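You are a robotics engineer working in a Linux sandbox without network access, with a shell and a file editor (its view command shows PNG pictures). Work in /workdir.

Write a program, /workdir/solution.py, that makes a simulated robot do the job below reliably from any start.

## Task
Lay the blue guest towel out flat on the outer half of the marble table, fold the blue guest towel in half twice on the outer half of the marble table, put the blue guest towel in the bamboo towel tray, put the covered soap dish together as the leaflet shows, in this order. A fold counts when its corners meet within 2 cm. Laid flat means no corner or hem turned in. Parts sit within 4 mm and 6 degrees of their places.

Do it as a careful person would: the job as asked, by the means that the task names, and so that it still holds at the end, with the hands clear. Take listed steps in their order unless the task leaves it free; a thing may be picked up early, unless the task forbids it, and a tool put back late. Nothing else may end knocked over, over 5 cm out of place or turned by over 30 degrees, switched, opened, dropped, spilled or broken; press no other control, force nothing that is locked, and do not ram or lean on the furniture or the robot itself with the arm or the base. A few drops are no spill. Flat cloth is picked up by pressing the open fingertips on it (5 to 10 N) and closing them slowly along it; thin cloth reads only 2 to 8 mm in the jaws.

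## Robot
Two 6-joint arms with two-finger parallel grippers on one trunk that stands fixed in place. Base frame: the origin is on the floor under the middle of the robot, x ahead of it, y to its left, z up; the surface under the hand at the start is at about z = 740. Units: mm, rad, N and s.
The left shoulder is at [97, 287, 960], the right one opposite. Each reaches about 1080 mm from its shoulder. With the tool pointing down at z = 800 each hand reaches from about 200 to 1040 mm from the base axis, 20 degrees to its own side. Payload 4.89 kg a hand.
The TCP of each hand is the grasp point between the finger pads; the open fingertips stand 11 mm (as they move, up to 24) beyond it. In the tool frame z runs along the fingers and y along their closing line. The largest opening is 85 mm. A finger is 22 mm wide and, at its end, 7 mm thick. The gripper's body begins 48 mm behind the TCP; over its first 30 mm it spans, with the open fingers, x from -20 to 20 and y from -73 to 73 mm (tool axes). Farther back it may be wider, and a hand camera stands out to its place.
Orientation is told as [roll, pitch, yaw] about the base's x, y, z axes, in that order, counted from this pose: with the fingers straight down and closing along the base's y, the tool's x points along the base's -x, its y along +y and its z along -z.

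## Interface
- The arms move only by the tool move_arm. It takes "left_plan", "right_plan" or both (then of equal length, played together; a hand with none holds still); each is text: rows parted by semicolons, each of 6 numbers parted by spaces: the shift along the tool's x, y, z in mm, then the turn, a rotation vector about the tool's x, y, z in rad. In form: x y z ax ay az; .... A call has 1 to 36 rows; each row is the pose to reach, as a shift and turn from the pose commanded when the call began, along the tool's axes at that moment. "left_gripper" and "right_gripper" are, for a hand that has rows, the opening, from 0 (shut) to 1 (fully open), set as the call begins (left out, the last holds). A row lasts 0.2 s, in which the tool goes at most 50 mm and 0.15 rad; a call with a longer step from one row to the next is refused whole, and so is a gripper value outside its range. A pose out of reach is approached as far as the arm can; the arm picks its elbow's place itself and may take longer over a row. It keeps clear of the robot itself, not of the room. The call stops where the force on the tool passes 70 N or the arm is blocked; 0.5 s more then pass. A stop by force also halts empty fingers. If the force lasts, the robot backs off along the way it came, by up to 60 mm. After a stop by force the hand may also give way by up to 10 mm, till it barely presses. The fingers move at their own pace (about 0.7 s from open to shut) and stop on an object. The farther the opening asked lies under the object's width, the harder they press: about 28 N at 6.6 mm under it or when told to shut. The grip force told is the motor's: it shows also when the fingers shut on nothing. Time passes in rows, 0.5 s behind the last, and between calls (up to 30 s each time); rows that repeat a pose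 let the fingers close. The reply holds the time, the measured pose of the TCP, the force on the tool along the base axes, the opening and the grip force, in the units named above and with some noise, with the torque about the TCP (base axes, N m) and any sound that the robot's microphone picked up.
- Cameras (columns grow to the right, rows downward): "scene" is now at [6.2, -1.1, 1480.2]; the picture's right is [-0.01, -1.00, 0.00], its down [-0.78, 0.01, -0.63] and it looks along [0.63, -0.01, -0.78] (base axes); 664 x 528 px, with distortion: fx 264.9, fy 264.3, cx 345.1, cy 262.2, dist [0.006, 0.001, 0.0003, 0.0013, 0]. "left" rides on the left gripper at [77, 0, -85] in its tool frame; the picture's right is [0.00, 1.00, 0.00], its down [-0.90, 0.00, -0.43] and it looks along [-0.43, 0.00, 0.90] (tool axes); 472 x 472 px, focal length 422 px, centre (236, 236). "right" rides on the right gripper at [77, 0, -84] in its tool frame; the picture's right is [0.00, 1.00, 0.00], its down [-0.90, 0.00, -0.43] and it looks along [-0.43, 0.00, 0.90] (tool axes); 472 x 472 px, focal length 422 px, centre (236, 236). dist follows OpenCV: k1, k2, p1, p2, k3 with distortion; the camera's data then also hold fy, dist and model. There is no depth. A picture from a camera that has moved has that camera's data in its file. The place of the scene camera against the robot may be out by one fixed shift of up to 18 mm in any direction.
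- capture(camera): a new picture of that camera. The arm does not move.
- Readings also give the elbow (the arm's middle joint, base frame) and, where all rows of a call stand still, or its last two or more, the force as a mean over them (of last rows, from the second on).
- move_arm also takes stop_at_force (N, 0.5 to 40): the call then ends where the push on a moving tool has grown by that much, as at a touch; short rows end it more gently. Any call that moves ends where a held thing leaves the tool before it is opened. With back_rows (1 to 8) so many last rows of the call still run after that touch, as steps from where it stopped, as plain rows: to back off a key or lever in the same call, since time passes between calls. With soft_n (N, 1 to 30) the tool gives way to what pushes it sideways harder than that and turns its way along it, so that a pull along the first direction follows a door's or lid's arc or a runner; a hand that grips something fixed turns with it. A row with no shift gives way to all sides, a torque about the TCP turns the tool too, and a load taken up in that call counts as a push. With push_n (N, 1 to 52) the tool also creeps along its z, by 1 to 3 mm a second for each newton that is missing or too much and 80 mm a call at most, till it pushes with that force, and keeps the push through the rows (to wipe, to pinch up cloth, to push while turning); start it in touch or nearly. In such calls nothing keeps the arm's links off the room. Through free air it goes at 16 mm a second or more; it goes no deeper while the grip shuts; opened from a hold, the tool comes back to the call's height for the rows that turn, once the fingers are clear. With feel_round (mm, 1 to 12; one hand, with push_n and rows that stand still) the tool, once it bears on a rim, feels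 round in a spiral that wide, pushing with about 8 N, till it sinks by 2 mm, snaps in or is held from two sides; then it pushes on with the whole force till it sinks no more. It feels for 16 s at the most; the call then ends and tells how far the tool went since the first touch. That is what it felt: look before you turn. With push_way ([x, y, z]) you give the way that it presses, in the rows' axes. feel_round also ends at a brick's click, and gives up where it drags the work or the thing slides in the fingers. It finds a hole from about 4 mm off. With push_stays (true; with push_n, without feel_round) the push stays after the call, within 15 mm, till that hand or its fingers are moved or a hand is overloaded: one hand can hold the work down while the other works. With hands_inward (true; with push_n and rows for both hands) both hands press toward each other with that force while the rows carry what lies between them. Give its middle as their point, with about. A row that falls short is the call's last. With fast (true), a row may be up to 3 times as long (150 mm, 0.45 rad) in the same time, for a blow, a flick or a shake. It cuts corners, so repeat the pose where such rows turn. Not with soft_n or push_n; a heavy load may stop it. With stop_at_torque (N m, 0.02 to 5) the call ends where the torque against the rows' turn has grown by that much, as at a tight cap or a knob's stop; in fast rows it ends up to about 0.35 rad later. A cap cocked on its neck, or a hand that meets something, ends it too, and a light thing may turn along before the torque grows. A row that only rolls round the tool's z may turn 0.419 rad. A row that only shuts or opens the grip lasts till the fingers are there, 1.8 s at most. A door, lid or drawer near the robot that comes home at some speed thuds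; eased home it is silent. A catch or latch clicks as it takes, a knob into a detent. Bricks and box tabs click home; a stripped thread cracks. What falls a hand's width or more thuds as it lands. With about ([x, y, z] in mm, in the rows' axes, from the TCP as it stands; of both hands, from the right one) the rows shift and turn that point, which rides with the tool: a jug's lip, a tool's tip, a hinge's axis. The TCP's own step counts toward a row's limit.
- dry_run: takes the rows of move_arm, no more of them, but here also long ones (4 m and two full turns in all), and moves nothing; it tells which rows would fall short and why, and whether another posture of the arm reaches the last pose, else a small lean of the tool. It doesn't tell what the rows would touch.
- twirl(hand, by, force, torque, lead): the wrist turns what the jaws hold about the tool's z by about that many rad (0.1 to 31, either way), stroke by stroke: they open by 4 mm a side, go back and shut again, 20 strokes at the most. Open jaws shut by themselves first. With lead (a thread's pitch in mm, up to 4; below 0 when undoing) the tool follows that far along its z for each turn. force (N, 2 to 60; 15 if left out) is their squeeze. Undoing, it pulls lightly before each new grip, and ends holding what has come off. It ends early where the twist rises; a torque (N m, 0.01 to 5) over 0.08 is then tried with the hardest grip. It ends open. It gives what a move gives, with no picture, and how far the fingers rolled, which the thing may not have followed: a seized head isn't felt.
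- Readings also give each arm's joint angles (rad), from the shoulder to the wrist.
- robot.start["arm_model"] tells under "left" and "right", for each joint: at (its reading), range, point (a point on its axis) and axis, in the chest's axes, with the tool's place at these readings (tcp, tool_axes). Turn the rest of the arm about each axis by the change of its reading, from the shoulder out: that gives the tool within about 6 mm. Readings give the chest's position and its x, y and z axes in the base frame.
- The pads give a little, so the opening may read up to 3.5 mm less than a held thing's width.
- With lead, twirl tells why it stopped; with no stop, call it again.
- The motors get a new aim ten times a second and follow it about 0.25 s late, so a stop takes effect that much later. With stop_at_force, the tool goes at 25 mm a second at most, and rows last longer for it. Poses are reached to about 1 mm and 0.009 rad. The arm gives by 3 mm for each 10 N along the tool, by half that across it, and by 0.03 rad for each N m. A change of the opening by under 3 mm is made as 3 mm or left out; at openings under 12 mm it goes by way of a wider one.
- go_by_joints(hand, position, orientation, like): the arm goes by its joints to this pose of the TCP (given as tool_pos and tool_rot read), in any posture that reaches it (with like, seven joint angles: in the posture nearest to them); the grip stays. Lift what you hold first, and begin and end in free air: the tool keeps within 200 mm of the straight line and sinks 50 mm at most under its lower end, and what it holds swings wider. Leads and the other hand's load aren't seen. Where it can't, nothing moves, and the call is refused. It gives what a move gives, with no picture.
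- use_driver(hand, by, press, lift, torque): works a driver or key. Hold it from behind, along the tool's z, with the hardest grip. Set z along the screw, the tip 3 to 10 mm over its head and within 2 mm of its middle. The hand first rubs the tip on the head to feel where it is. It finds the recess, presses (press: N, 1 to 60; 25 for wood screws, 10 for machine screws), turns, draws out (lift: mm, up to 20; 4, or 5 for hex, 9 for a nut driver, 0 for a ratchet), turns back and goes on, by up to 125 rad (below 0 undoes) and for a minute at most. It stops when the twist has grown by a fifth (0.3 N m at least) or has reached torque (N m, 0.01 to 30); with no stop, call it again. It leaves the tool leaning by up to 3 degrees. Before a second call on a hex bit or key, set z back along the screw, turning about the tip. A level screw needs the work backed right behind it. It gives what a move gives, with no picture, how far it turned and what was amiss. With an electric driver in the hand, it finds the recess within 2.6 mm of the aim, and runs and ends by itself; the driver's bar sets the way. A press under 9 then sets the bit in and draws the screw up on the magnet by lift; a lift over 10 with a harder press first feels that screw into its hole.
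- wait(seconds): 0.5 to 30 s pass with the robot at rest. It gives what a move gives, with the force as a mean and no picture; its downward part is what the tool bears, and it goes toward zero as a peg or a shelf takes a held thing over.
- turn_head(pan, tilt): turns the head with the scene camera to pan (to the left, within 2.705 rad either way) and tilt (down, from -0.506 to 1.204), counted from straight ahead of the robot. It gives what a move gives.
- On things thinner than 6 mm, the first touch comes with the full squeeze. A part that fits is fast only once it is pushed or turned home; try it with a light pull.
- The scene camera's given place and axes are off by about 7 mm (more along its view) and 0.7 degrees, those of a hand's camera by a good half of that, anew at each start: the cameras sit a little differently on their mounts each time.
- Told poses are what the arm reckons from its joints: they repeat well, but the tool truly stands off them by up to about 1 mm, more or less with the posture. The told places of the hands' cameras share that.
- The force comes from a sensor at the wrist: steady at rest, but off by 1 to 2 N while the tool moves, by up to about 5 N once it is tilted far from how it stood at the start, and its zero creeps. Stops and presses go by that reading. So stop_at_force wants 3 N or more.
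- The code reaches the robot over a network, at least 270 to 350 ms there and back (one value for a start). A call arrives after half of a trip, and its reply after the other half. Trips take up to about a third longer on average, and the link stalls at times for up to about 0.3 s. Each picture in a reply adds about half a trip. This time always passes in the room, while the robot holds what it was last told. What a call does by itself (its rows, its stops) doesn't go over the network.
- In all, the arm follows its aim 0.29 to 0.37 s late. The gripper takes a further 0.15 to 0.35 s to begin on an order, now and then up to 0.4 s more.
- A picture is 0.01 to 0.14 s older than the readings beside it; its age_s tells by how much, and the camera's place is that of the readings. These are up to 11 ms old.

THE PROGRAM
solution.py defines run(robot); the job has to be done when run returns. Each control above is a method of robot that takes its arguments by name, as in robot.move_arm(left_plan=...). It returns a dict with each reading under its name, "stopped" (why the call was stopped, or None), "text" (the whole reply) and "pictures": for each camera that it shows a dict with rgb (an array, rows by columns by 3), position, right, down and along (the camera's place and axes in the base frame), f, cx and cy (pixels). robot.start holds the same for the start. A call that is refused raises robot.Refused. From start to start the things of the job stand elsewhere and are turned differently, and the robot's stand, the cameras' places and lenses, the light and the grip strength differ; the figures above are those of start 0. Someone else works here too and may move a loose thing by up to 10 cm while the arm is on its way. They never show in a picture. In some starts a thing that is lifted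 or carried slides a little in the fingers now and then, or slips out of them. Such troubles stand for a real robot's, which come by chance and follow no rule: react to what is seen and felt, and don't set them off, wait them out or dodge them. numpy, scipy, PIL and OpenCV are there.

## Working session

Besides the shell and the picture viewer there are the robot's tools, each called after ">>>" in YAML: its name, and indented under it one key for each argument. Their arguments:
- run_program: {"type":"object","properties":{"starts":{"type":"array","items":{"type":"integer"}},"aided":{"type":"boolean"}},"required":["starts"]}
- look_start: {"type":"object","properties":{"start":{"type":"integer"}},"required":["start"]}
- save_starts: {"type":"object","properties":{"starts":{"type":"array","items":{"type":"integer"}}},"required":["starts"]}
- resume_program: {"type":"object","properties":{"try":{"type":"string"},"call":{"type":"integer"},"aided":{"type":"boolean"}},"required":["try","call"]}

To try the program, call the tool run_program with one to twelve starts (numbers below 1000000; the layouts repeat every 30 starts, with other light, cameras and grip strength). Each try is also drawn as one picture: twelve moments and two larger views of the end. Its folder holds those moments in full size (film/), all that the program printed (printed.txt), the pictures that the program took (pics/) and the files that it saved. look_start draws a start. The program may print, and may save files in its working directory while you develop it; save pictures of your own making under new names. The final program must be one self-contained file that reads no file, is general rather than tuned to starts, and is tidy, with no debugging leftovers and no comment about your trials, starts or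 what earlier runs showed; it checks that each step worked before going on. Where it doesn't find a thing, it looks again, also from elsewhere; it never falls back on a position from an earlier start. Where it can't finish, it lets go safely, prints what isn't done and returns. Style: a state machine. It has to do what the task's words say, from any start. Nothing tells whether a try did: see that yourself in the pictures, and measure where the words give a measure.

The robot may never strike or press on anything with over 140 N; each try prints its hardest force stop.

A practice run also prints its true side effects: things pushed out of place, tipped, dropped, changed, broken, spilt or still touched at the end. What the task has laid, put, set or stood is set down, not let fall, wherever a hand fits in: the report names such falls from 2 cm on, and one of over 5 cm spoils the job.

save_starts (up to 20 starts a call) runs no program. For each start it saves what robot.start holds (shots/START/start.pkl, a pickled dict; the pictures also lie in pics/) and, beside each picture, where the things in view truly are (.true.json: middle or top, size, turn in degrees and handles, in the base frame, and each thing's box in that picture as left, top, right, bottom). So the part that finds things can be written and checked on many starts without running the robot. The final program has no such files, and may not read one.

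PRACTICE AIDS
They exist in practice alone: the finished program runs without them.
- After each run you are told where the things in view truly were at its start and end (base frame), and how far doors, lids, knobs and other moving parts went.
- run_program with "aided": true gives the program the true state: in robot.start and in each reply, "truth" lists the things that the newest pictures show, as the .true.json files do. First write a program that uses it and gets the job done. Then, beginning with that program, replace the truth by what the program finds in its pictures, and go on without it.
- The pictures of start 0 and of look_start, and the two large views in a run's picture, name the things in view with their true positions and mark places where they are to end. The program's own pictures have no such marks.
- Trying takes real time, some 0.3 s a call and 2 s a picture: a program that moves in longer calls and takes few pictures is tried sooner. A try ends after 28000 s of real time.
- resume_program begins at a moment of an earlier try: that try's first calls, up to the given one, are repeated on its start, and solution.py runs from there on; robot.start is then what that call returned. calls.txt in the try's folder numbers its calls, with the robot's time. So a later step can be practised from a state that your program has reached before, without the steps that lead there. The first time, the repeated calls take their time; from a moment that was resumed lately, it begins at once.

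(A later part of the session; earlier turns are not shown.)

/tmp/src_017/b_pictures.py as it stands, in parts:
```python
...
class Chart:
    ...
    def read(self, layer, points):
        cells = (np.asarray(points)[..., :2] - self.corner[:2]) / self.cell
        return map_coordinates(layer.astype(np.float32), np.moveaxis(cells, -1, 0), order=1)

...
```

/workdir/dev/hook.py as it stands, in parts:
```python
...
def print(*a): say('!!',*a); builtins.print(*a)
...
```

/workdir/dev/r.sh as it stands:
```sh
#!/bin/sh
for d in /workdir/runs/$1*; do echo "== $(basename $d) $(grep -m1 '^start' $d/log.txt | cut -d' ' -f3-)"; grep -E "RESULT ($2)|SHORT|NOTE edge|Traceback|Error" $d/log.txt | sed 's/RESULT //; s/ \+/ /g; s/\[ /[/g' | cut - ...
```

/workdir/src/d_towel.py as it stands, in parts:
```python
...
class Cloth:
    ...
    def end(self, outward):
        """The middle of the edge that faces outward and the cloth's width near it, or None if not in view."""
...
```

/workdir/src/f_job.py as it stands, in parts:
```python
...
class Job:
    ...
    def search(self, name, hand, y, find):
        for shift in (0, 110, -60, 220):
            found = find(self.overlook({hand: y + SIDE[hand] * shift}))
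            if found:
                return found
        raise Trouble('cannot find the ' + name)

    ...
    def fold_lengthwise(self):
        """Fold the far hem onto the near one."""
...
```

```bash
cd /workdir; for s in 2 5 6 11; do echo == $s; grep -n -B16 -A6 "Interrupted: stopped in row 6" runs/020_start$s/log.txt | cut -c1-220 | head -60; done; dev/r.sh 020 "F1|F2|stow|patted|end"
```

```text
== 2
240-RESULT clamped [-6 -8  7] [-21 -30  26] [-16 -22  31] base [379  58 750] spread 37
241-  191 409.7 26 r [ 603.4 -268.8 1043.8] F[0 0 0] g35 w10.4  
242-      towel [[597, -272, 1037], [602, -273, 1025], [589, -264, 1060], [584, -272, 1065]] 0.1
243-RESULT hanging [-5  1 12] [-18   1  40] [-13   9  35] base [ 602 -273 1025] spread 18
244-  193 415.9 24 r [ 494.9 -530.8  783.3] F[-1  0  4] g35 w10.8  
245-      towel [[489, -528, 775], [495, -521, 765], [480, -538, 798], [474, -546, 796]] 0.24
246-RESULT laid [-6 -7 10] [-21 -25  31] [-15 -17  33] base [ 495 -521  765] spread 33
247-  195 417.9  1 r [ 494.7 -530.7  782.4] F[-2  0  3] g0 w40.4  
248-  196 419.5  3 r [ 493.  -560.   816.7] F[-1 -1  0] g0 w40.8  
249-  197 421.9  7 r [ 578.7 -442.7  985.7] F[0 0 0] g0 w84.8  
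250-      towel [[473, -567, 749], [471, -549, 749], [477, -555, 770], [473, -564, 759]] 0.25
251-RESULT stow [  2 -18   0] [  2 -15  10] [ 6 -6 21] base [ 471 -549  749] spread 18
252-    stack 222.2 153.4 True
253-    in tray [-17.5  -5.3  18.9]
254-  199 424.5  5 r [ 485.9 -583.7  840.3] F[0 0 1] g33 w0.0  
255-  200 426.4 17 r [ 486.5 -583.4  792.3] F[0 1 2] g0 w10.0  stopped in row 6 (right hand): the force on the tool passed its limit at 70 N (the readings are from after the
256:!! Interrupted: stopped in row 6 (right hand): the force on the tool passed its limit at 70 N (the readings are from after the stop); the commanded pose is now the measured one
257-recover (call 200)
258-lay_in_line (call 200)
259-  201 429.8 12 r [ 487.  -584.  1263.7] F[ 0 -1  0] g0 w0.0  
260-  202 430.9  1 l [ 468.8  487.8 1060.6] F[0 0 0] g0 w84.8  
261-  203 439.1 36 r [616.3 -90.6 952.7] F[0 0 1] g0 w0.0  
262-  204 441.7  8 r [ 663.8 -232.9  782.2] F[0 0 1] g0 w0.0  
== 5
438-RESULT clamped [  5 -12  12] [  6 -16  19] [  7 -13  20] base [312  79 761] spread 17
439-  350 766.9 25 r [ 531.  -216.7 1044.9] F[0 0 0] g42 w9.2  
440-      towel [[515, -219, 1041], [520, -218, 1059], [521, -216, 1066], [523, -213, 1061]] 0.1
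441-RESULT hanging [ 5  1 18] [ 6  3 25] [ 8  6 20] base [ 515 -219 1041] spread 10
442-  352 773.2 24 r [ 433.4 -484.2  785. ] F[1 1 4] g42 w9.6  
443-      towel [[418, -484, 779], [423, -494, 793], [423, -498, 801], [425, -493, 801]] 0.24
444-RESULT laid [  5 -10  14] [  5 -14  22] [ 7 -9 22] base [ 418 -484  779] spread 15
445-  354 775.6  1 r [ 433.5 -483.8  784.6] F[0 0 1] g0 w40.4  
446-  355 777.2  3 r [ 432.5 -513.1  819.1] F[1 0 1] g0 w40.4  
447-  356 779.6  7 r [ 514.  -392.8  986.6] F[0 0 1] g0 w85.2  
448-      towel [[415, -497, 749], [417, -509, 750], [421, -510, 757], [422, -509, 774]] 0.24
449-RESULT stow [  2 -12   1] [  6 -13   8] [  7 -12  25] base [ 415 -497  749] spread 14
450-    stack 218.2 151.6 True
451-    in tray [-12.9  -9.3  18.8]
452-  358 782.2  5 r [ 430.3 -532.   840.3] F[0 0 1] g34 w0.0  
453-  359 784.2 17 r [ 430.6 -532.9  790.8] F[-2  3  6] g0 w0.0  stopped in row 6 (right hand): the force on the tool passed its limit at 70 N (the readings are from after the
454:!! Interrupted: stopped in row 6 (right hand): the force on the tool passed its limit at 70 N (the readings are from after the stop); the commanded pose is now the measured one
455-recover (call 359)
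456-  360 785.9  3 r [ 430.8 -533.1  899.7] F[0 0 0] g0 w0.0  
457-find_stack (call 360)
458-  361 789.5 13 l [ 507.1  203.3 1171.1] F[0 0 0] g0 w85.2 | r [ 508.3  -79.4 1170.6] F[0 0 0] g0 w85.2  
459-  364 794.4  9 l [ 505.3 -126.  1172.5] F[0 0 0] g0 w85.2 | r [ 505.3 -409.6 1171.4] F[0 0 0] g0 w85.2  
460-  367 799.9 16 l [ 422.8  542.  1058.4] F[ 1  1 -1] g0 w85.2  
== 6
129-RESULT clamped [-14 -16  16] [-18 -14  20] [-7 -8 18] base [427  80 759] spread 23
130-  103 204.8 25 r [ 628.6 -200.9 1044.7] F[-1 -1  0] g30 w10.0  
131-      towel [[617, -203, 1060], [629, -205, 1040], [623, -197, 1056], [612, -199, 1062]] 0.1
132-RESULT hanging [-12   2  20] [-17   6  22] [-6  8 16] base [ 629 -205 1040] spread 18
133-  105 210.9 24 r [ 529.4 -467.6  784.5] F[2 0 3] g30 w10.0  
134-      towel [[517, -480, 795], [530, -467, 778], [524, -472, 796], [512, -478, 799]] 0.25
135-RESULT laid [-13 -13  17] [-18 -11  21] [-6 -5 18] base [ 530 -467  778] spread 21
136-  107 213.2  1 r [ 529.5 -467.5  784.5] F[ 1 -1  1] g0 w40.0  
137-  108 214.7  3 r [ 528.9 -496.7  818.5] F[0 0 1] g0 w40.0  
138-  109 217.0  7 r [ 610.8 -376.3  986.6] F[-1 -1  0] g0 w84.8  
139-      towel [[514, -497, 753], [514, -489, 749], [518, -483, 768], [512, -495, 759]] 0.26
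140-RESULT stow [ 0 -8  4] [-2 -6 10] [ 4  6 19] base [ 514 -489  749] spread 15
141-    stack 228.0 151.4 True
142-    in tray [-10.8  -9.5  19.2]
143-  111 219.4  5 r [ 521.6 -514.5  840.6] F[-1 -1  0] g22 w0.0  
144-  112 221.4 17 r [ 522.8 -514.4  786.6] F[-2 -1  4] g0 w9.2  stopped in row 6 (right hand): the force on the tool passed its limit at 70 N (the readings are from after the
145:!! Interrupted: stopped in row 6 (right hand): the force on the tool passed its limit at 70 N (the readings are from after the stop); the commanded pose is now the measured one
146-recover (call 112)
147-lay_in_line (call 112)
148-  113 224.7 12 r [ 522.3 -515.2 1263.4] F[-1 -1  0] g0 w0.0  
149-  114 225.9  1 l [ 518.6  556.9 1060.2] F[-1  0  1] g0 w50.4  
150-  115 234.0 36 r [664.8 -23.6 952.2] F[-1  0  0] g0 w0.0  
151-  116 236.6  8 r [ 713.4 -163.1  782. ] F[-1 -1  0] g0 w0.0  
== 11
110-RESULT clamped [ -4 -12  12] [ -7 -10  15] [-4 -4 13] base [320  77 762] spread 13
111-   87 168.3 25 r [ 557.8 -171.  1045.2] F[ 0  0 -1] g19 w10.4  
112-      towel [[547, -173, 1062], [549, -174, 1044], [546, -167, 1053], [544, -170, 1059]] 0.1
113-RESULT hanging [-2  1 18] [-5  4 15] [-3  7  9] base [ 549 -174 1044] spread 8
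114-   89 174.5 24 r [ 445.7 -432.6  785. ] F[ 0  0 -1] g19 w10.7  
115-      towel [[434, -444, 795], [438, -434, 781], [434, -435, 794], [431, -440, 795]] 0.25
116-RESULT laid [ -4 -10  14] [-7 -6 14] [-4 -1 13] base [ 438 -434  781] spread 11
117-   91 176.7  1 r [ 445.8 -432.5  785. ] F[ 0 -1 -2] g0 w40.7  
118-   92 178.2  3 r [ 443.7 -461.1  819.7] F[-1 -1 -2] g0 w40.7  
119-   93 180.5  7 r [ 531.  -343.7  987.5] F[-1  0  1] g0 w84.7  
120-      towel [[427, -458, 754], [427, -445, 749], [428, -443, 767], [429, -457, 760]] 0.26
121-RESULT stow [  0 -13   5] [  2 -12  11] [ 1  2 18] base [ 427 -445  749] spread 15
122-    stack 222.2 153.5 True
123-    in tray [-11.4  -8.8  18.7]
124-   95 183.0  5 r [ 440.8 -475.5  840.3] F[0 0 0] g16 w0.0  
125-   96 185.0 17 r [ 441.4 -476.2  786.5] F[1 1 1] g0 w9.2  stopped in row 6 (right hand): the force on the tool passed its limit at 70 N (the readings are from after the
126:!! Interrupted: stopped in row 6 (right hand): the force on the tool passed its limit at 70 N (the readings are from after the stop); the commanded pose is now the measured one
127-recover (call 96)
128-lay_in_line (call 96)
129-   97 188.2 12 r [ 441.2 -476.2 1263.3] F[ 0 -1  0] g0 w0.0  
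130-   98 189.4  1 l [ 418.8  590.9 1060. ] F[0 0 0] g0 w50.3  
131-   99 197.6 36 r [566.1  11.4 951.9] F[0 0 0] g0 w0.0  
132-  100 200.2  8 r [ 614.2 -129.4  782.1] F[ 0  1 -1] g0 w0.0  
--
436-RESULT clamped [ -7 -13   9] [ -4 -23  28] [ -5 -15  27] base [321  83 755] spread 23
437-  343 708.9 25 r [ 557.4 -171.3 1045.9] F[ 1  0 -1] g18 w11.1  
438-      towel [[540, -173, 1059], [550, -175, 1033], [546, -167, 1060], [547, -171, 1065]] 0.09
439-RESULT hanging [-10   2  26] [-3  4 32] [-4  8 27] base [ 550 -175 1033] spread 10
440-  345 715.1 24 r [ 445.  -433.5  787. ] F[ 1  0 -1] g18 w11.5  
441-      towel [[427, -444, 796], [439, -427, 774], [433, -440, 801], [435, -446, 802]] 0.25
442-RESULT laid [-12 -17  22] [ -4 -19  28] [ -6 -13  27] base [ 439 -427  774] spread 21
443-  347 717.2  1 r [ 445.4 -433.4  786.3] F[ 0  0 -2] g0 w40.3  
444-  348 718.7  3 r [ 443.4 -462.8  821. ] F[ 0 -1 -2] g0 w40.3  
445-  349 721.1  7 r [ 531.6 -344.1  988.5] F[1 0 0] g0 w85.1  
446-      towel [[421, -463, 752], [421, -448, 750], [429, -450, 767], [432, -461, 762]] 0.26
447-RESULT stow [  0 -15   2] [ 11 -13  12] [ 8 -2 17] base [ 421 -448  750] spread 17
448-    stack 228.9 153.4 True
449-    in tray [-16.4  -6.9  18.6]
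450-  351 723.7  5 r [ 439.2 -481.1  840.2] F[0 1 0] g15 w0.0  
451-  352 725.6 17 r [ 439.1 -481.1  790.6] F[0 1 2] g11 w0.0  stopped in row 6 (right hand): the force on the tool passed its limit at 70 N (the readings are from after the
452:!! Interrupted: stopped in row 6 (right hand): the force on the tool passed its limit at 70 N (the readings are from after the stop); the commanded pose is now the measured one
453-recover (call 352)
454-  353 727.2  3 r [ 439.5 -481.6  900.2] F[ 1  0 -1] g0 w0.0  
455-find_stack (call 353)
456-  354 730.7 13 l [ 504.8  252.2 1171.7] F[ 0  1 -1] g0 w85.1 | r [ 506.3  -30.4 1171.9] F[ 0 -1 -1] g0 w85.1  
457-  357 734.6  9 l [ 505.6  -78.  1170.9] F[ 0  0 -1] g0 w85.1 | r [ 504.7 -361.1 1171.7] F[ 1  0 -2] g0 w85.1  
458-  360 739.7 16 l [ 415.3  589.9 1062.6] F[ 0 -1  0] g0 w85.1  
== 020_start11 [3, 1, 2]
F1 left [-8 -15 13] right [-3 -10 11] base [391 352 743] [370 -91 743]
F2 [-4 -10 7] [-5 -4 12] [1 8 19] base [367 -70 743] spread 19
 NOTE edge 348.8 [317.4 59.2 753. ]
stow [0 -13 5] [2 -12 11] [1 2 18] base [427 -445 749] spread 15
F1 left [-16 -17 16] right [2 -14 18] base [389 288 743] [378 -149 743]
F2 [-1 -14 12] [15 -13 11] [27 4 33] base [375 -132 743] spread 33
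F1 left [3 -11 6] right [-1 -2 5] base [377 322 743] [389 -117 744]
F2 [-1 -2 6] [2 1 15] [3 11 20] base [387 -100 743] spread 14
 NOTE edge 348.9 [313.2 57.8 753. ]
stow [0 -15 2] [11 -13 12] [8 -2 17] base [421 -448 750] spread 17
== 020_start2 [1, 3, 2]
F1 left [-6 -13 10] right [-2 -13 11] base [425 255 743] [410 -188 743]
F1 left [-6 -15 9] right [1 -8 3] base [419 217 743] [426 -221 743]
F2 [2 -9 3] [1 -2 11] [6 5 21] base [425 -208 743] spread 15
 NOTE edge 398.8 [365.1 25.9 753. ]
stow [2 -18 0] [2 -15 10] [6 -6 21] base [471 -549 749] spread 18
F1 left [-11 -12 13] right [-2 -12 2] base [438 198 746] [424 -237 745]
F2 [-2 -12 4] [10 -13 11] [19 1 18] base [422 -219 743] spread 25
F1 left [-2 -11 11] right [3 -14 13] base [455 226 746] [440 -217 743]
F2 [3 -15 5] [5 -16 11] [4 -3 17] base [435 -193 743] spread 17
== 020_start5 [2, 3, 1]
F1 left [-1 -10 13] right [-1 -10 17] base [384 309 743] [371 -132 743]
F2 [-3 -9 8] [4 -15 14] [7 -1 20] base [367 -111 743] spread 16
F1 left [-24 -22 11] right [1 -15 6] base [401 247 743] [382 -196 748]
F2 [1 -15 6] [10 -22 8] [32 -18 16] base [377 -174 745] spread 37
F1 left [-7 -13 13] right [1 -13 8] base [394 235 743] [386 -198 745]
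F2 [2 -13 5] [7 -10 11] [9 -2 25] base [385 -183 743] spread 13
 NOTE edge 350.9 [319.2 57.9 753. ]
stow [2 -12 1] [6 -13 8] [7 -12 25] base [415 -497 749] spread 14
== 020_start6 [3, 2, 1]
F1 left [-10 -15 9] right [-5 -11 15] base [497 263 743] [482 -177 743]
F2 [-6 -9 9] [-8 -4 13] [3 5 20] base [479 -158 743] spread 17
 NOTE edge 448.4 [410.5 59.2 753. ]
stow [0 -8 4] [-2 -6 10] [4 6 19] base [514 -489 749] spread 15
F1 left [-14 -15 15] right [2 -10 3] base [480 300 743] [513 -139 743]
F2 [2 -10 4] [12 -10 10] [18 5 27] base [508 -120 743] spread 22
== 020_start8 [1, 2, 3]
F1 left [-4 -14 10] right [-2 -14 14] base [486 241 743] [485 -200 743]
F1 left [-7 -15 10] right [5 -10 15] base [506 190 750] [484 -247 743]
F2 [5 -10 7] [11 -14 11] [11 -1 18] base [480 -226 743] spread 18
F1 left [-2 -9 14] right [0 -8 9] base [482 192 748] [470 -250 743]
F2 [0 -7 6] [2 -11 12] [6 5 20] base [465 -230 743] spread 16
F1 left [1 -13 15] right [12 -5 18] base [497 198 743] [479 -243 743]
F2 [3 -7 8] [8 -12 12] [5 1 27] base [477 -224 743] spread 14
== 020_start9 [2, 1, 3]
F1 left [-9 -10 8] right [4 -11 10] base [486 300 743] [495 -139 745]
F2 [3 -10 7] [6 -13 12] [14 5 17] base [492 -124 744] spread 20
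```

```bash
cd /workdir/dev; cat f1.py; python3 f1.py 017 019 020 | cut -c1-200
```

```text
import sys,re,glob,numpy as np
num=lambda s:[float(x) for x in re.findall(r'-?\d+\.?\d*',s)]
rows=[]
for run in sys.argv[1].split(','):
  for d in sorted(glob.glob(f'/workdir/runs/{run}_*')):
    T=open(d+'/log.txt').read()
    for m in re.finditer(r'^fold_lengthwise(?:(?!^fold_lengthwise).)*?RESULT F1[^\n]*',T,re.S|re.M):
        b=m.group(0)
        try:
            s0=[num(x) for x in re.findall(r'NOTE \w+ S0 (.*)',b)]; end=num(re.search(r'NOTE end (.*)',b).group(1)); r=np.reshape(num(b.split('RESULT F1')[1]),(4,3)); c=np.reshape(num(re.search(r'NOTE corners (.*)',b).group(1)),(4,3))
            s1=[num(x) for x in re.findall(r'NOTE \w+ S1 (.*)',b)]
            w=num(' '.join(re.findall(r' w([\d.]+)',[l for l in b.split('\n') if 'push_n' in l][-1])))
            for k in (0,1):
                rows.append((s0[k][-2],end[3*k]-r[2+k][0]-r[k][0],w[k],c[2*k][0]-c[2*k+1][0],s1[k][0]-r[2+k][0],r[k][0],r[k][1],r[k][2],end[3*k+1]-r[2+k][1]-r[k][1],d[-11:].split('/')[-1].replace('_start',':')+'lr'[k]))
        except Exception as e: print(d,e)
rows.sort()
print('est true w len slid dx dy dz inset')
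print('\n'.join('   '.join('%3.0f %3.0f %4.1f %3.0f %3.0f %3.0f %3.0f %3.0f %3.0f %-8s|'%r for r in rows[i:i+2]) for i in range(0,len(rows),2)))
A=np.array([r[:-1] for r in rows if abs(r[5])<25]); print('fit true~est',np.polyfit(A[:,0],A[:,1],1),'res',np.std(A[:,1]-np.polyval(np.polyfit(A[:,0],A[:,1],1),A[:,0])).round(2),'std true',A[:,1].std().round(2),'slid',A[:,4].mean().round(1),A[:,4].std().round(1),'dx',A[:,5].mean().round(1),A[:,5].std().round(1))
est true w len slid dx dy dz inset
 26  41  3.1 290   9  -7 -12  14 -11 017:18l |    26  24  3.6 287  -8  -5 -17  12 -12 017:25l |
 26  24  3.2 284  -1   0 -17  12 -13 017:23l |    32  37  2.7 284   4  -1 -14  10 -11 017:0l  |
 32  39  5.9 293   5  -3 -12  11  13 017:4r  |    33  41  4.1 293   9  -1 -15  13  15 017:29r |
 33  40  4.3 294   6  -1 -10   9  12 017:20r |    33  41  4.3 294   7  -1 -13  11  15 017:7r  |
 33  40  4.1 287   4  -3 -14  10 -13 017:29l |    34  39  4.3 289   8   2 -13   6  14 017:10r |
 36  42  4.8 294   5  -1 -16  11  17 017:25r |    36  38  3.5 286   2   0 -10  11 -18 017:4l  |
 37  43  4.3 293   2  -4 -13  11  16 017:18r |    38  44  4.0 294   1  -7  -6  11   7 017:26r |
 38  42  4.4 288   7   3  -8  16   6 017:24r |    39 -17  5.0 288   4  59 -13  19  10 017:3r  |
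 39  37  4.3 279   3   6 -15  20  17 017:23r |    40  26  3.2 295  -7   8 -12   9 -14 017:24l |
 43  44  4.4 294  -1  -1  -9  11  12 017:0r  |    45  46  3.6 286  -2  -3 -13  10 -14 017:20l |
 45  58  3.1 283   5  -8 -15   9  -8 017:7l  |    49  56  4.3 294   1  -5 -16  11 -13 017:10l |
 50  52  2.7 290  -3  -5 -11  16 -15 017:26l |    52 -12  3.6 295  28  90  -9  13 -11 017:3l  |
fit true~est [0.90672176 7.47168419] res 5.93 std true 8.36 slid 2.5 4.6 dx -1.7 3.9
```

```bash
cd /workdir/dev; cat f2.py; python3 f2.py 019 020 | cut -c1-200; cat v3.py
```

```text
import sys,re,glob,numpy as np
num=lambda s:[float(x) for x in re.findall(r'-?\d+\.?\d*',s)]
for run in sys.argv[1].split(','):
  for d in sorted(glob.glob(f'/workdir/runs/{run}_*')):
    T=open(d+'/log.txt').read(); head=T.split('\n')[0][:24]
    for m in re.finditer(r'^fold_across.*?RESULT F2[^\n]*',T,re.S|re.M):
        b=m.group(0)
        try:
            s0=re.search(r'NOTE (\w+) S0 (.*)',b); v=num(s0.group(2)); end=num(re.search(r'NOTE end (.*)',b).group(1)); r=num(b.split('RESULT F2')[1])
        except Exception: continue
        w=re.findall(r'w([\d.]+) push_n',b)[-1]; li,ui,t,base=np.reshape(r[:12],(4,3))
        f1=num(T[:m.start()].split('RESULT F1')[-1].split('\n')[0])
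        print('%-28s %s w %5s est %5.1f | t %4.0f ui %4.0f  x: t %3.0f ui %3.0f | F1L %s  ui-t %3.0f sp %.0f'%(d[-11:].split('/')[-1].replace('_start',':')+head[8:],s0.group(1)[0],w,v[-2] if len(v)>4 else -1,end[1]-base[1]-t[1],end[1]-base[1]-ui[1],end[0]-base[0]-t[0],end[0]-base[0]-ui[0],f1[:2],ui[1]-t[1],r[12]))
019:11 3                     l w  12.9 est  39.9 | t   33 ui   42  x: t  63 ui  66 | F1L [3.0, -13.0]  ui-t  -9 sp 17
019:52                       l w   6.8 est  37.9 | t   46 ui   56  x: t  46 ui  52 | F1L [-5.0, -15.0]  ui-t -10 sp 15
019:63                       l w  12.8 est  40.5 | t   35 ui   45  x: t  51 ui  59 | F1L [-8.0, -11.0]  ui-t -10 sp 15
019:63                       l w  14.4 est  21.5 | t   34 ui   43  x: t  56 ui  56 | F1L [-2.0, -12.0]  ui-t  -9 sp 16
019:92                       l w   6.7 est  37.0 | t   43 ui   56  x: t  53 ui  58 | F1L [-5.0, -13.0]  ui-t -13 sp 15
# charts of every inspect_towel look with true corners and chosen tips: RUN starts [from] [count]
from lib import *
import re
run=sys.argv[1]; rows=[]; a=int(sys.argv[3]) if len(sys.argv)>3 else 0; cnt=int(sys.argv[4]) if len(sys.argv)>4 else 99
for s in sys.argv[2].split(','):
    d=f'/workdir/runs/{run}_start{s}'; L=pickle.load(open(d+'/log.pkl','rb')); T=open(d+'/log.txt').read()
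    front,limit=map(float,re.search(r'front (\d+) limit (\d+)',T).groups())
    G=[]; 
    for e in L:
        if e['tag']=='inspect_towel':
            if G and e['n']-G[-1][-1]['n']<=3: G[-1].append(e)
            else: G.append([e])
    info=re.findall(r'^    whole.*',T,re.M)
    for i,g in list(enumerate(G))[a:a+cnt]:
        V=[View(e['pic']) for e in g]; ch=Chart(V,(front+200,limit-290),(480,640),TABLE_Z+6,2.0)
        im=np.ascontiguousarray(np.clip(ch.rgb*1.15,0,255).astype(np.uint8)[::-1,::-1]); H,W=im.shape[:2]
        px=lambda p:(int(W-1-(p[1]-ch.corner[1])/2),int(H-1-(p[0]-ch.corner[0])/2))
        C=[t for e in g for t in e['truth'] or [] if t['name']=='blue guest towel']
        if C:
            for k,p in enumerate(C[-1]['own_corners']): cv2.putText(im,str(k),(px(p)[0]-4,px(p)[1]+5),0,.45,(255,0,0),1)
        if i<len(info):
            for m in re.findall(r'array\(\[([^\]]*)\]',info[i]): cv2.circle(im,px([float(x) for x in m.split(',')]),8,(0,160,0),1)
        cv2.putText(im,f'{s}:{i}',(2,12),0,.45,(0,0,0),1); rows.append(cv2.resize(im,None,fx=.8,fy=.8,interpolation=cv2.INTER_AREA))
k=6
while len(rows)%k: rows.append(rows[0]*0)
cv2.imwrite('/workdir/dev/a.png',np.vstack([np.hstack(rows[i:i+k]) for i in range(0,len(rows),k)])[...,::-1])
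```

```bash
cd /workdir/dev; python3 f1.py 019,020 | cut -c1-200; python3 f2.py 020 | cut -c1-200; python3 v3.py 020 9 2 24
```

```text
est true w len slid dx dy dz inset
 20  25  2.7 285   0  -5 -13   7 -12 019:9l  |    23  26  2.8 290  -4  -8 -11   9 -16 019:6l  |
 26  26  3.5 289  -5  -6 -16  10 -14 019:8l  |    29  37  2.8 283   3  -6 -13  10 -15 020:2l  |
 30  33  4.8 292   5   2 -14  18  17 020:11r |    31  38  3.5 289   8   0  -8   9  11 020:8r  |
 31  36  3.3 288   3  -1  -2   5   4 020:11r |    31  40  4.5 294   8  -1 -13  12  15 019:8r  |
 31  40  4.4 291   4  -5 -11  15  13 020:6r  |    32  40  4.0 295   5  -2 -13  11  13 020:2r  |
 32  38  5.6 292   7   1  -8   3  13 020:2r  |    33  36  4.0 290   5   1 -15   6  17 020:5r  |
 33  51  3.2 283  10  -8 -13  11 -12 019:2l  |    33  41  4.4 295   6  -2 -11  11  11 019:6r  |
 33  42  4.8 294   4  -3  -8  11   8 019:11r |    33  41  4.0 295   6  -1 -15  10  16 019:2r  |
 34  38  4.0 292   6   1 -13   8  14 020:5r  |    34  38  4.0 294   6   2 -10   3  16 020:6r  |
 34  40  2.8 288   1  -4 -14  10 -11 020:8l  |    34  39  4.0 281   2  -2 -12   2  15 020:2r  |
 34  40  4.0 292   8   3 -14  13  16 020:2r  |    34  42  4.5 295   6  -2 -14  14  16 020:8r  |
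 37  43  4.8 294   2  -3 -10  11  12 020:11r |    37  39  4.0 288   4   2 -16   6  17 019:5r  |
 37  42  3.6 284   5  -1 -10  13 -16 020:5l  |    40  43  3.3 288  -4  -8 -15  13 -14 020:11l |
 41  55  4.0 295  -9 -24 -22  11 -10 020:5l  |    41  42  4.0 294  -0  -1 -10  17  13 020:5r  |
 42  42  4.4 292   0   0 -15   9  18 019:9r  |    42  36  3.8 290  -0   5 -10  15  13 020:8r  |
 43  30  4.4 289  -1  11 -12  12  14 019:6r  |    44  65  4.0 294  11 -11 -12  13  -7 020:2l  |
 46  50  3.7 295   6   3 -11   6 -11 020:11l |    46  68  4.8 293   5 -16 -17  16  -4 020:11l |
 46  55  4.8 281   2  -6 -11  14  -3 019:11l |    47  39  4.5 294 -10  -2  -9  14 -16 020:8l  |
 47  43  3.3 289   0   3 -13  16 -16 019:11l |    47  43  4.4 290  -6  -2 -12  11 -10 019:6l  |
 48  42  4.0 289  -8  -2 -11  11 -17 020:2l  |    48  35  4.8 280   9  23  -4  41   5 019:11r |
 48  67  4.4 281   3 -14 -15  15  -5 020:6l  |    49  41  4.5 296  -6   1 -13  15 -12 020:8l  |
 49  54  4.5 295  -2  -7 -15  10 -11 020:8l  |    50  67  4.0 294  12  -7 -13  13  -2 020:5l  |
 50  72  4.4 292  16  -6 -15   9  -1 020:2l  |    50  54  2.8 296  -6 -10 -15   9  -7 020:6l  |
 50  62  4.0 291   6  -5 -15  15  -8 019:5l  |    50  44  4.4 292  -2   4 -11  10  15 020:9r  |
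 51  40  3.8 290   2  12  -5  18   9 020:8r  |    55  64  4.4 285   4  -9 -10   8 -12 020:9l  |
fit true~est [0.87142178 9.72103851] res 8.27 std true 11.03 slid 2.6 5.5 dx -2.3 7.1
020:11 [3, 1, 2]             l w  14.4 est  38.7 | t   30 ui   42  x: t  56 ui  62 | F1L [-8.0, -15.0]  ui-t -12 sp 19
020:11 [3, 1, 2]             l w  14.8 est  35.4 | t   34 ui   51  x: t  35 ui  47 | F1L [-16.0, -17.0]  ui-t -17 sp 33
020:11 [3, 1, 2]             l w  14.4 est  41.0 | t   37 ui   47  x: t  57 ui  58 | F1L [3.0, -11.0]  ui-t -10 sp 14
020:2[1, 3, 2]               r w  10.4 est  41.1 | t   41 ui   48  x: t  53 ui  58 | F1L [-6.0, -15.0]  ui-t  -7 sp 15
020:2[1, 3, 2]               r w  12.8 est  36.8 | t   37 ui   51  x: t  39 ui  48 | F1L [-11.0, -12.0]  ui-t -14 sp 25
020:2[1, 3, 2]               r w   9.2 est  35.4 | t   40 ui   53  x: t  58 ui  57 | F1L [-2.0, -11.0]  ui-t -13 sp 17
020:5[2, 3, 1]               l w  10.8 est  37.0 | t   42 ui   56  x: t  54 ui  57 | F1L [-1.0, -10.0]  ui-t -14 sp 16
020:5[2, 3, 1]               l w   9.6 est  58.9 | t   59 ui   63  x: t  29 ui  51 | F1L [-24.0, -22.0]  ui-t  -4 sp 37
020:5[2, 3, 1]               l w   8.4 est  36.9 | t   43 ui   51  x: t  52 ui  54 | F1L [-7.0, -13.0]  ui-t  -8 sp 13
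020:6[3, 2, 1]               l w  12.8 est  36.8 | t   35 ui   44  x: t  52 ui  63 | F1L [-10.0, -15.0]  ui-t  -9 sp 17
020:6[3, 2, 1]               l w  12.0 est  35.7 | t   44 ui   59  x: t  36 ui  42 | F1L [-14.0, -15.0]  ui-t -15 sp 22
020:8[1, 2, 3]               r w   8.8 est  35.9 | t   38 ui   51  x: t  54 ui  54 | F1L [-7.0, -15.0]  ui-t -13 sp 18
020:8[1, 2, 3]               r w  10.8 est  39.2 | t   41 ui   57  x: t  54 ui  58 | F1L [-2.0, -9.0]  ui-t -16 sp 16
020:8[1, 2, 3]               r w  12.9 est  22.3 | t   37 ui   50  x: t  59 ui  56 | F1L [1.0, -13.0]  ui-t -13 sp 14
020:9[2, 1, 3]               l w   8.8 est  39.6 | t   41 ui   59  x: t  45 ui  53 | F1L [-9.0, -10.0]  ui-t -18 sp 20
```

View /workdir/dev/a.png

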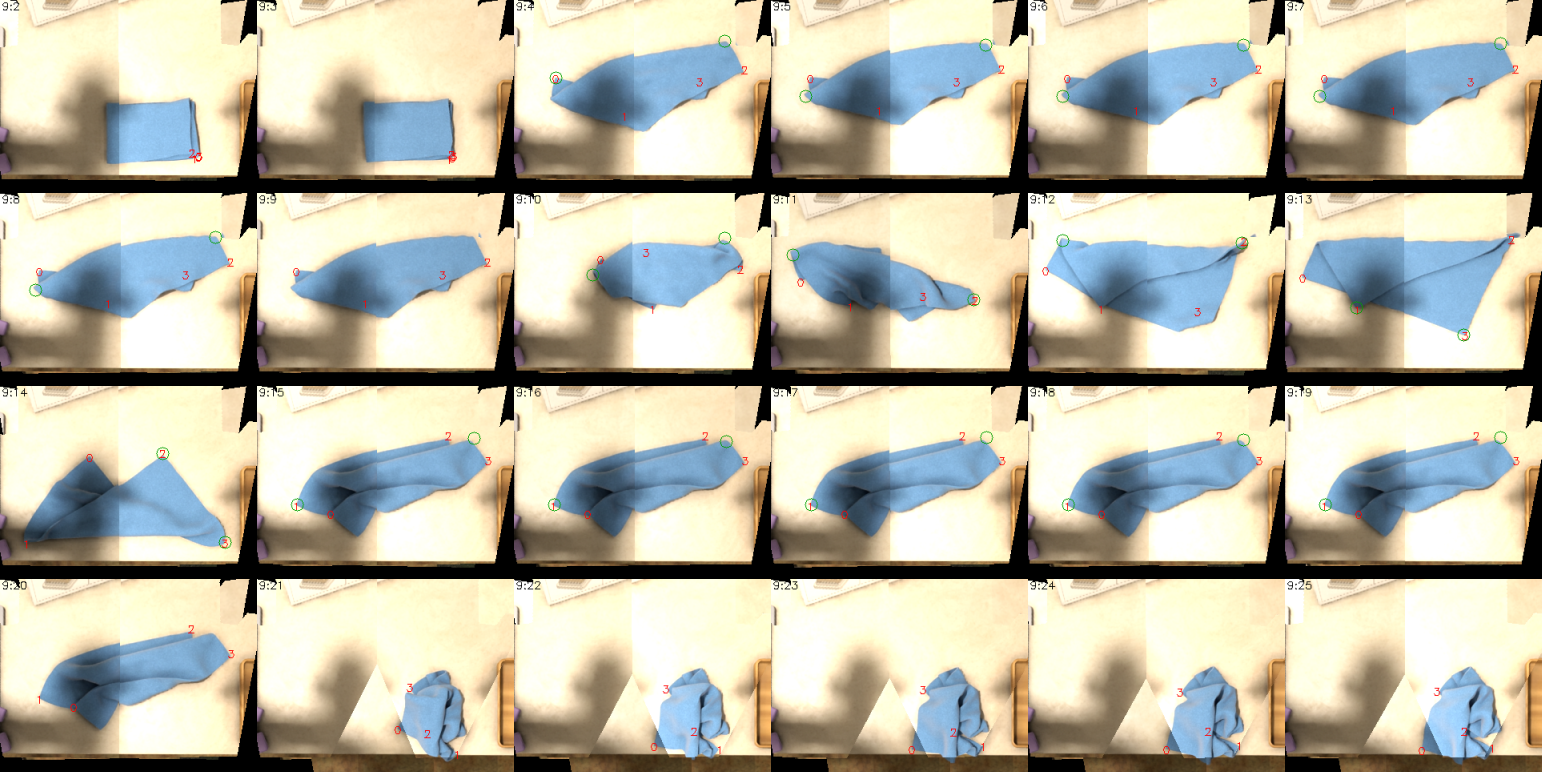

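```bash
cd /workdir; awk '/^inspect_towel/{n++} n==5||n==6||n==16' runs/020_start9/log.txt | cut -c1-230; grep -n -B8 -A3 "held thing left" runs/020_start9/log.txt | grep -v "^--" | cut -c1-200 | head -60
```

```text
inspect_towel (call 106)
  107 224.6  2 r [ 711.3 -180.2  878.5] F[0 0 0] g0 w45.1  
  108 227.5 10 l [ 603.6  201.3 1171.4] F[-1  1 -1] g0 w85.3 | r [ 602.7  -81.7 1170.1] F[1 0 0] g0 w85.3  
      towel [[692, 258, 745], [597, 86, 743], [713, -215, 743], [683, -103, 743]] 0.48
    whole True area 0.453 flaw inf  fill 0.66 [(array([692.3, 254.1, 746.5]), np.float32(0.31)), (array([ 785.4, -167.6,  755.5]), np.float32(0.36))]
take_corners (call 110)
    NOTE true [3, 86]
  111 232.4 12 l [679.3 247.5 909.7] F[0 0 0] g0 w85.3 | r [ 770.6 -161.9  909.5] F[0 0 0] g0 w85.3  
  114 235.2  4 l [679.9 246.1 771.1] F[0 0 2] g0 w52.1 | r [ 770.  -161.8  770.8] F[0 0 0] g0 w52.1  
  115 236.7  3 l [680.1 246.2 769.8] F[0 0 4] g1 w52.5 | r [ 770.1 -161.7  764.8] F[0 0 6] g1 w52.5 push_n 
  116 239.4  2 l [679.3 245.8 772.7] F[-2 -2  7] g27 w0.0 | r [ 770.2 -161.4  768.8] F[-1  1  8] g24 w5.7 push_n 
  117 242.7  1 l [679.9 245.4 774.4] F[0 0 0] g0 w52.1 | r [ 770.4 -160.8  770.7] F[0 0 0] g0 w52.5  
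  118 244.3  3 l [679.4 246.3 814.2] F[ 0  0 -1] g0 w52.1 | r [ 769.9 -162.3  809.7] F[ 0  0 -1] g0 w52.5  
inspect_towel (call 118)
  119 245.6  2 l [679.2 246.5 876.4] F[ 0  0 -1] g0 w52.1 | r [ 769.8 -161.9  875.9] F[0 0 0] g0 w52.5  
  120 248.9 12 l [ 604.7  203.  1168.3] F[ 0  0 -1] g0 w85.3 | r [ 605.1  -78.3 1168.3] F[1 0 1] g0 w85.3  
      towel [[692, 263, 746], [611, 91, 743], [716, -215, 743], [684, -102, 743]] 0.47
    whole True area 0.445 flaw inf  fill 0.67 [(array([647.7, 273.1, 762.5]), np.float32(0.44)), (array([ 775.7, -176.4,  765.6]), np.float32(0.8))]
take_corners (call 122)
    NOTE true [45, 71]
  123 253.4 10 l [651.5 256.6 908.6] F[0 0 0] g0 w84.8 | r [ 761.9 -166.   909.6] F[0 0 0] g0 w85.3  
inspect_towel (call 242)
  243 513.9  2 r [ 712.5 -178.7  880. ] F[0 0 0] g0 w44.7  
  244 516.8 10 l [ 604.5  202.6 1171.3] F[0 0 0] g0 w85.3 | r [ 603.2  -79.6 1172.3] F[1 0 0] g0 w84.8  
      towel [[568, 177, 758], [588, 263, 746], [764, -117, 744], [701, -217, 743]] 0.49
    whole True area 0.457 flaw inf  fill 0.67 [(array([590.9, 259.7, 746.7]), np.float32(0.32)), (array([ 757.4, -182.8,  746.5]), np.float32(0.66))]
take_corners (call 246)
    NOTE true [4, 65]
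  247 521.5 11 l [598.  245.6 909.1] F[0 0 0] g0 w85.3 | r [ 742.4 -176.7  908.6] F[0 0 0] g0 w84.8  
275-take_corners (call 229)
276-    NOTE true [2, 2]
277-  230 481.1 13 l [702.8 -44.1 909. ] F[0 0 0] g0 w84.8 | r [ 506.  -187.4  909.6] F[0 0 0] g0 w84.8  
278-  233 483.9  4 l [702.9 -44.3 770. ] F[0 0 0] g0 w51.7 | r [ 507.  -187.6  769.7] F[0 0 0] g0 w51.7  
279-  234 485.4  3 l [703.1 -44.3 764.1] F[-1  1  6] g1 w52.5 | r [ 507.1 -187.7  763.9] F[0 0 3] g0 w52.1 push_n 
280-  235 486.9  3 l [703.3 -44.3 764. ] F[-2  1  7] g1 w52.5 | r [ 507.2 -187.2  763.1] F[-1  1  6] g1 w52.1 push_n 
281-  236 493.1  2 l [701.6 -45.5 768.2] F[-3 -5  6] g34 w2.3 | r [ 509.1 -185.9  766.8] F[4 4 8] g9 w6.7 push_n 
282-lay_out (call 236)
283:  237 496.9 13 l [ 654.   154.4 1171.6] F[ 0 -1  0] g27 w0.0 | r [ 473.2   27.1 1169.4] F[0 0 0] g33 w4.0  stopped in row 13 (left hand): the held thing left the tool; the commanded pose is now th
284:!! Interrupted: stopped in row 13 (left hand): the held thing left the tool; the commanded pose is now the measured one
285-recover (call 237)
286-lay_in_line (call 237)
287-  238 498.4  3 r [ 473.5   27.2 1263.7] F[ 0  0 -1] g33 w4.0  
329-  278 568.8 10 l [547.9 112.2 822.1] F[ 0  0 -1] g0 w33.6  
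330-  279 570.0  1 l [548.1 112.2 822.2] F[ 0  0 -1] g0 w33.6  
331-  280 573.3 12 l [548.3 112.6 771.7] F[0 0 1] g0 w33.6 stop_at_force stopped in row 12 (left hand): the force on the tool changed by as much as was asked; the commanded pose now l
332-  281 579.4  2 l [548.8 112.5 771.7] F[-1  0  4] g9 w3.6 push_n 
333-    NOTE pinched [547.  111.7 746.5] 34.0 4.0 3.6
334-lay_in_line (call 281)
335-  282 583.0 13 l [ 548.2  113.4 1263. ] F[ 0  0 -2] g8 w3.6  
336-  283 584.1  1 r [ 517.7 -419.3 1060.5] F[0 0 0] g0 w84.8  
337:  284 586.2 33 l [ 555.  -112.1 1292.9] F[0 0 0] g27 w0.0  stopped in row 6 (left hand): the held thing left the tool; the commanded pose is now the measured one
338:!! Interrupted: stopped in row 6 (left hand): the held thing left the tool; the commanded pose is now the measured one
339-recover (call 284)
340-inspect_towel (call 284)
341-  285 589.3 10 l [ 603.5  203.1 1171.2] F[ 0  0 -1] g0 w85.3 | r [ 604.2  -79.9 1171.5] F[0 0 0] g0 w84.8  
426-shake_out (call 362)
427-  363 734.1 12 l [ 517.6  541.8 1060.1] F[ 1 -1 -1] g0 w85.3  
428-  364 737.2 11 r [482.7 -15.2 823. ] F[0 0 0] g0 w33.6  
429-  365 738.3  1 r [482.7 -15.  823.4] F[0 0 0] g0 w33.6  
430-  366 741.8 12 r [483.3 -15.  768.2] F[0 0 2] g0 w34.0 stop_at_force stopped in row 12 (right hand): the force on the tool changed by as much as was asked; the commanded pose now 
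431-  367 748.0  2 r [483.6 -14.5 767.9] F[0 0 4] g6 w2.3 push_n 
432-    NOTE pinched [482.8 -16.1 746.5] 34.0 4.0 2.3
433-lay_in_line (call 367)
434:  368 749.4 13 r [483.4 -14.7 862.9] F[0 0 0] g0 w0.4  stopped in row 3 (right hand): the held thing left the tool; the commanded pose is now the measured one
435:!! Interrupted: stopped in row 3 (right hand): the held thing left the tool; the commanded pose is now the measured one
436-recover (call 368)
437-  369 750.5  1 r [483.1 -14.9 900.3] F[1 0 0] g0 w0.4  
438-inspect_towel (call 369)
```

```bash
cd /workdir/dev; cat lib.py | head -30; cat v1.py; cat v2.py; cat > f3.py <<'E'
import sys,re,glob,numpy as np
num=lambda s:[float(x) for x in re.findall(r'-?\d+\.?\d*',s)]
rows=[]
for run in sys.argv[1].split(','):
  for d in sorted(glob.glob(f'/workdir/runs/{run}_*')):
    T=open(d+'/log.txt').read()
    for j,m in enumerate(re.finditer(r'^fold_lengthwise(?:(?!^fold_lengthwise).)*?RESULT F1[^\n]*',T,re.S|re.M)):
        b=m.group(0)
        try:
            C=np.reshape(num(re.findall(r'towel (\[\[.*\]\])',T[:m.start()])[-1]),(4,3)); mid=C.mean(0)
            idx=[int(np.argmax((C-mid)@(1,s,0))) for s in(1,-1)]
            h=float(re.findall(r'NOTE half ([\d.]+)',T[:m.start()])[-1])
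            L=[l for l in T[:m.start()].split('lay_out (call')[-1].split('inspect_towel')[0].split('\n') if ' | ' in l][-1]; v=num(L)
            s0=[num(x) for x in re.findall(r'NOTE \w+ S0 (.*)',b)]; end=num(re.search(r'NOTE end (.*)',b).group(1)); r=np.reshape(num(b.split('RESULT F1')[1]),(4,3)); c=np.reshape(num(re.search(r'NOTE corners (.*)',b).group(1)),(4,3))
            w=num(' '.join(re.findall(r' w([\d.]+)',[l for l in b.split('\n') if 'push_n' in l][-1])))
            for k in (0,1):
                rows.append(('lr'[k],idx[k],end[3*k]-r[2+k][0]-r[k][0],s0[k][-2],w[k],r[k][0],r[k][1],c[2*k][0]-C[idx[k]][0],c[2*k][1]-C[idx[k]][1],C[idx[k]][2]-740,h,v[4]-mid[1],d[-11:].split('/')[-1].replace('_start',':')+'.%d'%j))
        except Exception as e: print(d,e)
rows.sort()
print('hand idx true est w dx dy cornererr z half laidy')
print('\n'.join('   '.join('%s%d %3.0f %3.0f %4.1f d %3.0f %3.0f e %3.0f %3.0f z%2.0f h%3.0f %4.0f %-9s|'%r for r in rows[i:i+2]) for i in range(0,len(rows),2)))
E
python3 f3.py 017,019,020
```

```text
import sys,glob,pickle,time
sys.path.insert(0,'/workdir/dev')
for _f in sorted(glob.glob('/workdir/src/[a-e]_*.py')): exec(compile(open(_f).read(),_f,'exec'))
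from cam import logs,get,thing,label,mont,save
np.set_printoptions(precision=2,suppress=True,linewidth=200)
def mounts(L,start=None):
    M={}
    for h in HANDS:
        c=[calibrate(e['pic']) for e in L if e['cam']==h and e['width']>84][:3]
        if start is not None: c.append(calibrate(pickle.load(open(f'/workdir/shots/{start}/start.pkl','rb'))['pictures'][h]))
        M[h]=max(c,key=lambda c:c.share)
    return M
def V(e,M): return View(e['pic'],M[e['cam']],e['width'])
def draw(view,items,k=2,crop=None):
    im=cv2.resize((255*(np.clip(view.rgb,0,255)/255)**.7).astype(np.uint8),None,fx=k,fy=k,interpolation=cv2.INTER_CUBIC)
    for shape,pose in items:
        for pts,px,n,ch,c in shape.outline(view,pose):
            for p in px: cv2.circle(im,tuple(np.rint((p+.5)*k-.5).astype(int)),0 if k<3 else 1,(255,0,0),-1)
    if crop:
        c=np.clip(((view.project(to_base(items[0][1],items[0][0].size*UP/2))+.5)*k).astype(int),crop//2,472*k-crop//2); im=im[c[1]-crop//2:c[1]+crop//2,c[0]-crop//2:c[0]+crop//2]
    return im
def show(ch): return np.clip(ch.rgb[::-1,::-1],0,255).astype(np.uint8).copy()
def px(ch,p):
    c=(np.asarray(p)[:2]-ch.corner[:2])/ch.cell
    return int(round(ch.rgb.shape[1]-1-c[1])),int(round(ch.rgb.shape[0]-1-c[0]))
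from lib import *
import sys
run=sys.argv[1]; ims=[]
for spec in sys.argv[2].split(','):
    s,ns=spec.split(':')
    L=pickle.load(open(f'/workdir/runs/{run}_start{s}/log.pkl','rb'))
    for n in ns.split('+'):
        e=[e for e in L if e['n']==int(n)][0]
        im=e['pic']['rgb'].copy(); cv2.putText(im,f"{s}:{n} {e['tag']} {e['cam']}",(4,16),0,.55,(255,0,0),2); ims.append(im)
k=int(sys.argv[3]) if len(sys.argv)>3 else 3
while len(ims)%k: ims.append(ims[0]*0)
M=np.vstack([np.hstack(ims[i:i+k]) for i in range(0,len(ims),k)])
cv2.imwrite('/workdir/dev/a.png',M[...,::-1])
# last picture with a given tag from each start of some runs, cropped montage
import sys,pickle,glob,cv2,numpy as np
tag=sys.argv[2]; idx=int(sys.argv[3]); sc=float(sys.argv[4]) if len(sys.argv)>4 else .55; ims=[]
for run in sys.argv[1].split(','):
  for d in sorted(glob.glob(f'/workdir/runs/{run}*')):
    try: L=[e for e in pickle.load(open(d+'/log.pkl','rb')) if e['tag']==tag]
    except Exception: continue
    if len(L)<=max(idx,-idx-1): continue
    im=cv2.resize(L[idx]['pic']['rgb'][:330],None,fx=sc,fy=sc,interpolation=cv2.INTER_AREA); cv2.putText(im,d.split('/')[-1].replace('start','')+':%d'%L[idx]['n'],(4,14),0,.5,(255,0,0),2); ims.append(im)
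k=int(1560//ims[0].shape[1])
while len(ims)%k: ims.append(ims[0]*0)
cv2.imwrite('/workdir/dev/a.png',np.vstack([np.hstack(ims[i:i+k]) for i in range(0,len(ims),k)])[...,::-1])
/workdir/runs/017_start0 list index out of range
/workdir/runs/017_start10 list index out of range
/workdir/runs/017_start18 list index out of range
/workdir/runs/017_start20 list index out of range
/workdir/runs/017_start23 list index out of range
/workdir/runs/017_start24 list index out of range
/workdir/runs/017_start25 list index out of range
/workdir/runs/017_start26 list index out of range
/workdir/runs/017_start29 list index out of range
/workdir/runs/017_start3 list index out of range
/workdir/runs/017_start4 list index out of range
/workdir/runs/017_start7 list index out of range
hand idx true est w dx dy cornererr z half laidy
l0  43  47  4.4 d  -2 -12 e  -2  -1 z 5 h201  197 019:6.1  |   l0  55  41  4.0 d -24 -22 e   0  -1 z 6 h124 -191 020:5.1  |
l0  55  46  4.8 d  -6 -11 e   0   1 z 3 h199  204 019:11.1 |   l0  65  44  4.0 d -11 -12 e   0   0 z 3 h131 -202 020:2.2  |
l0  67  48  4.4 d -14 -15 e  -2   2 z 3 h117  184 020:6.1  |   l0  68  46  4.8 d -16 -17 e   2   2 z 3 h126 -194 020:11.1 |
l1  39  47  4.5 d  -2  -9 e   0  -2 z 3 h117 -189 020:8.2  |   l2  41  49  4.5 d   1 -13 e  -2  -3 z 3 h124 -186 020:8.3  |
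l2  54  49  4.5 d  -7 -15 e   2  -1 z 3 h129 -185 020:8.1  |   l2  67  50  4.0 d  -7 -13 e   2   1 z 3 h128 -193 020:5.2  |
l3  25  20  2.7 d  -5 -13 e   0  -3 z 5 h123  183 019:9.0  |   l3  26  23  2.8 d  -8 -11 e   4  -2 z 3 h121  186 019:6.0  |
l3  26  26  3.5 d  -6 -16 e   3  -4 z 3 h120  193 019:8.0  |   l3  37  29  2.8 d  -6 -13 e   4  -1 z 3 h122  182 020:2.0  |
l3  40  34  2.8 d  -4 -14 e   3  -3 z 3 h120  193 020:8.0  |   l3  42  48  4.0 d  -2 -11 e   1  -0 z 4 h202  204 020:2.3  |
l3  42  37  3.6 d  -1 -10 e   2  -1 z 3 h124  180 020:5.0  |   l3  43  47  3.3 d   3 -13 e   7  -2 z15 h120  189 019:11.0 |
l3  43  40  3.3 d  -8 -15 e   6  -2 z15 h121  189 020:11.0 |   l3  50  46  3.7 d   3 -11 e   5   3 z17 h207  214 020:11.2 |
l3  51  33  3.2 d  -8 -13 e   3  -2 z 3 h124  177 019:2.0  |   l3  54  50  2.8 d -10 -15 e   2   0 z 3 h133 -197 020:6.0  |
l3  62  50  4.0 d  -5 -15 e   2   1 z 3 h199  191 019:5.0  |   l3  64  55  4.4 d  -9 -10 e  -1  -3 z 6 h123  182 020:9.0  |
l3  72  50  4.4 d  -6 -15 e   3   2 z 3 h205  206 020:2.1  |   r0  36  31  3.3 d  -1  -2 e  -1   0 z16 h207  214 020:11.2 |
r0  38  32  5.6 d   1  -8 e   0  -4 z12 h205  206 020:2.1  |   r0  39  37  4.0 d   2 -16 e  -1   2 z 3 h199  191 019:5.0  |
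r0  40  34  4.0 d   3 -14 e  -0  -1 z 4 h202  204 020:2.3  |   r0  40  31  4.5 d  -1 -13 e  -0  -1 z 3 h120  193 019:8.0  |
r0  40  31  4.4 d  -5 -11 e   1  -0 z 3 h133 -197 020:6.0  |   r0  40  32  4.0 d  -2 -13 e  -1  -1 z 3 h122  182 020:2.0  |
r0  41  33  4.4 d  -2 -11 e  -1  -1 z 3 h121  186 019:6.0  |   r0  41  33  4.0 d  -1 -15 e  -1  -1 z 3 h124  177 019:2.0  |
r0  42  41  4.0 d  -1 -10 e  -1   2 z 3 h124  180 020:5.0  |   r0  42  33  4.8 d  -3  -8 e  -1   2 z 3 h120  189 019:11.0 |
r0  42  34  4.5 d  -2 -14 e  -0   0 z 3 h120  193 020:8.0  |   r0  42  42  4.4 d   0 -15 e  -1  -1 z 3 h123  183 019:9.0  |
r0  43  37  4.8 d  -3 -10 e  -1   2 z 3 h121  189 020:11.0 |   r0  44  50  4.4 d   4 -11 e  -2  -0 z 3 h123  182 020:9.0  |
r1  36  42  3.8 d   5 -10 e   2  -0 z 4 h129 -185 020:8.1  |   r1  38  34  4.0 d   1 -13 e   3   1 z 3 h128 -193 020:5.2  |
r1  40  51  3.8 d  12  -5 e   2  -3 z 3 h124 -186 020:8.3  |   r2  38  31  3.5 d   0  -8 e   1   0 z 3 h117 -189 020:8.2  |
r3  30  43  4.4 d  11 -12 e   2  -2 z10 h201  197 019:6.1  |   r3  33  30  4.8 d   2 -14 e   3   1 z 7 h126 -194 020:11.1 |
r3  35  48  4.8 d  23  -4 e   0   0 z 3 h199  204 019:11.1 |   r3  36  33  4.0 d   1 -15 e   4   2 z10 h124 -191 020:5.1  |
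r3  38  34  4.0 d   2 -10 e   3  -2 z15 h117  184 020:6.1  |   r3  39  34  4.0 d  -2 -12 e  -0  -2 z16 h131 -202 020:2.2  |
```

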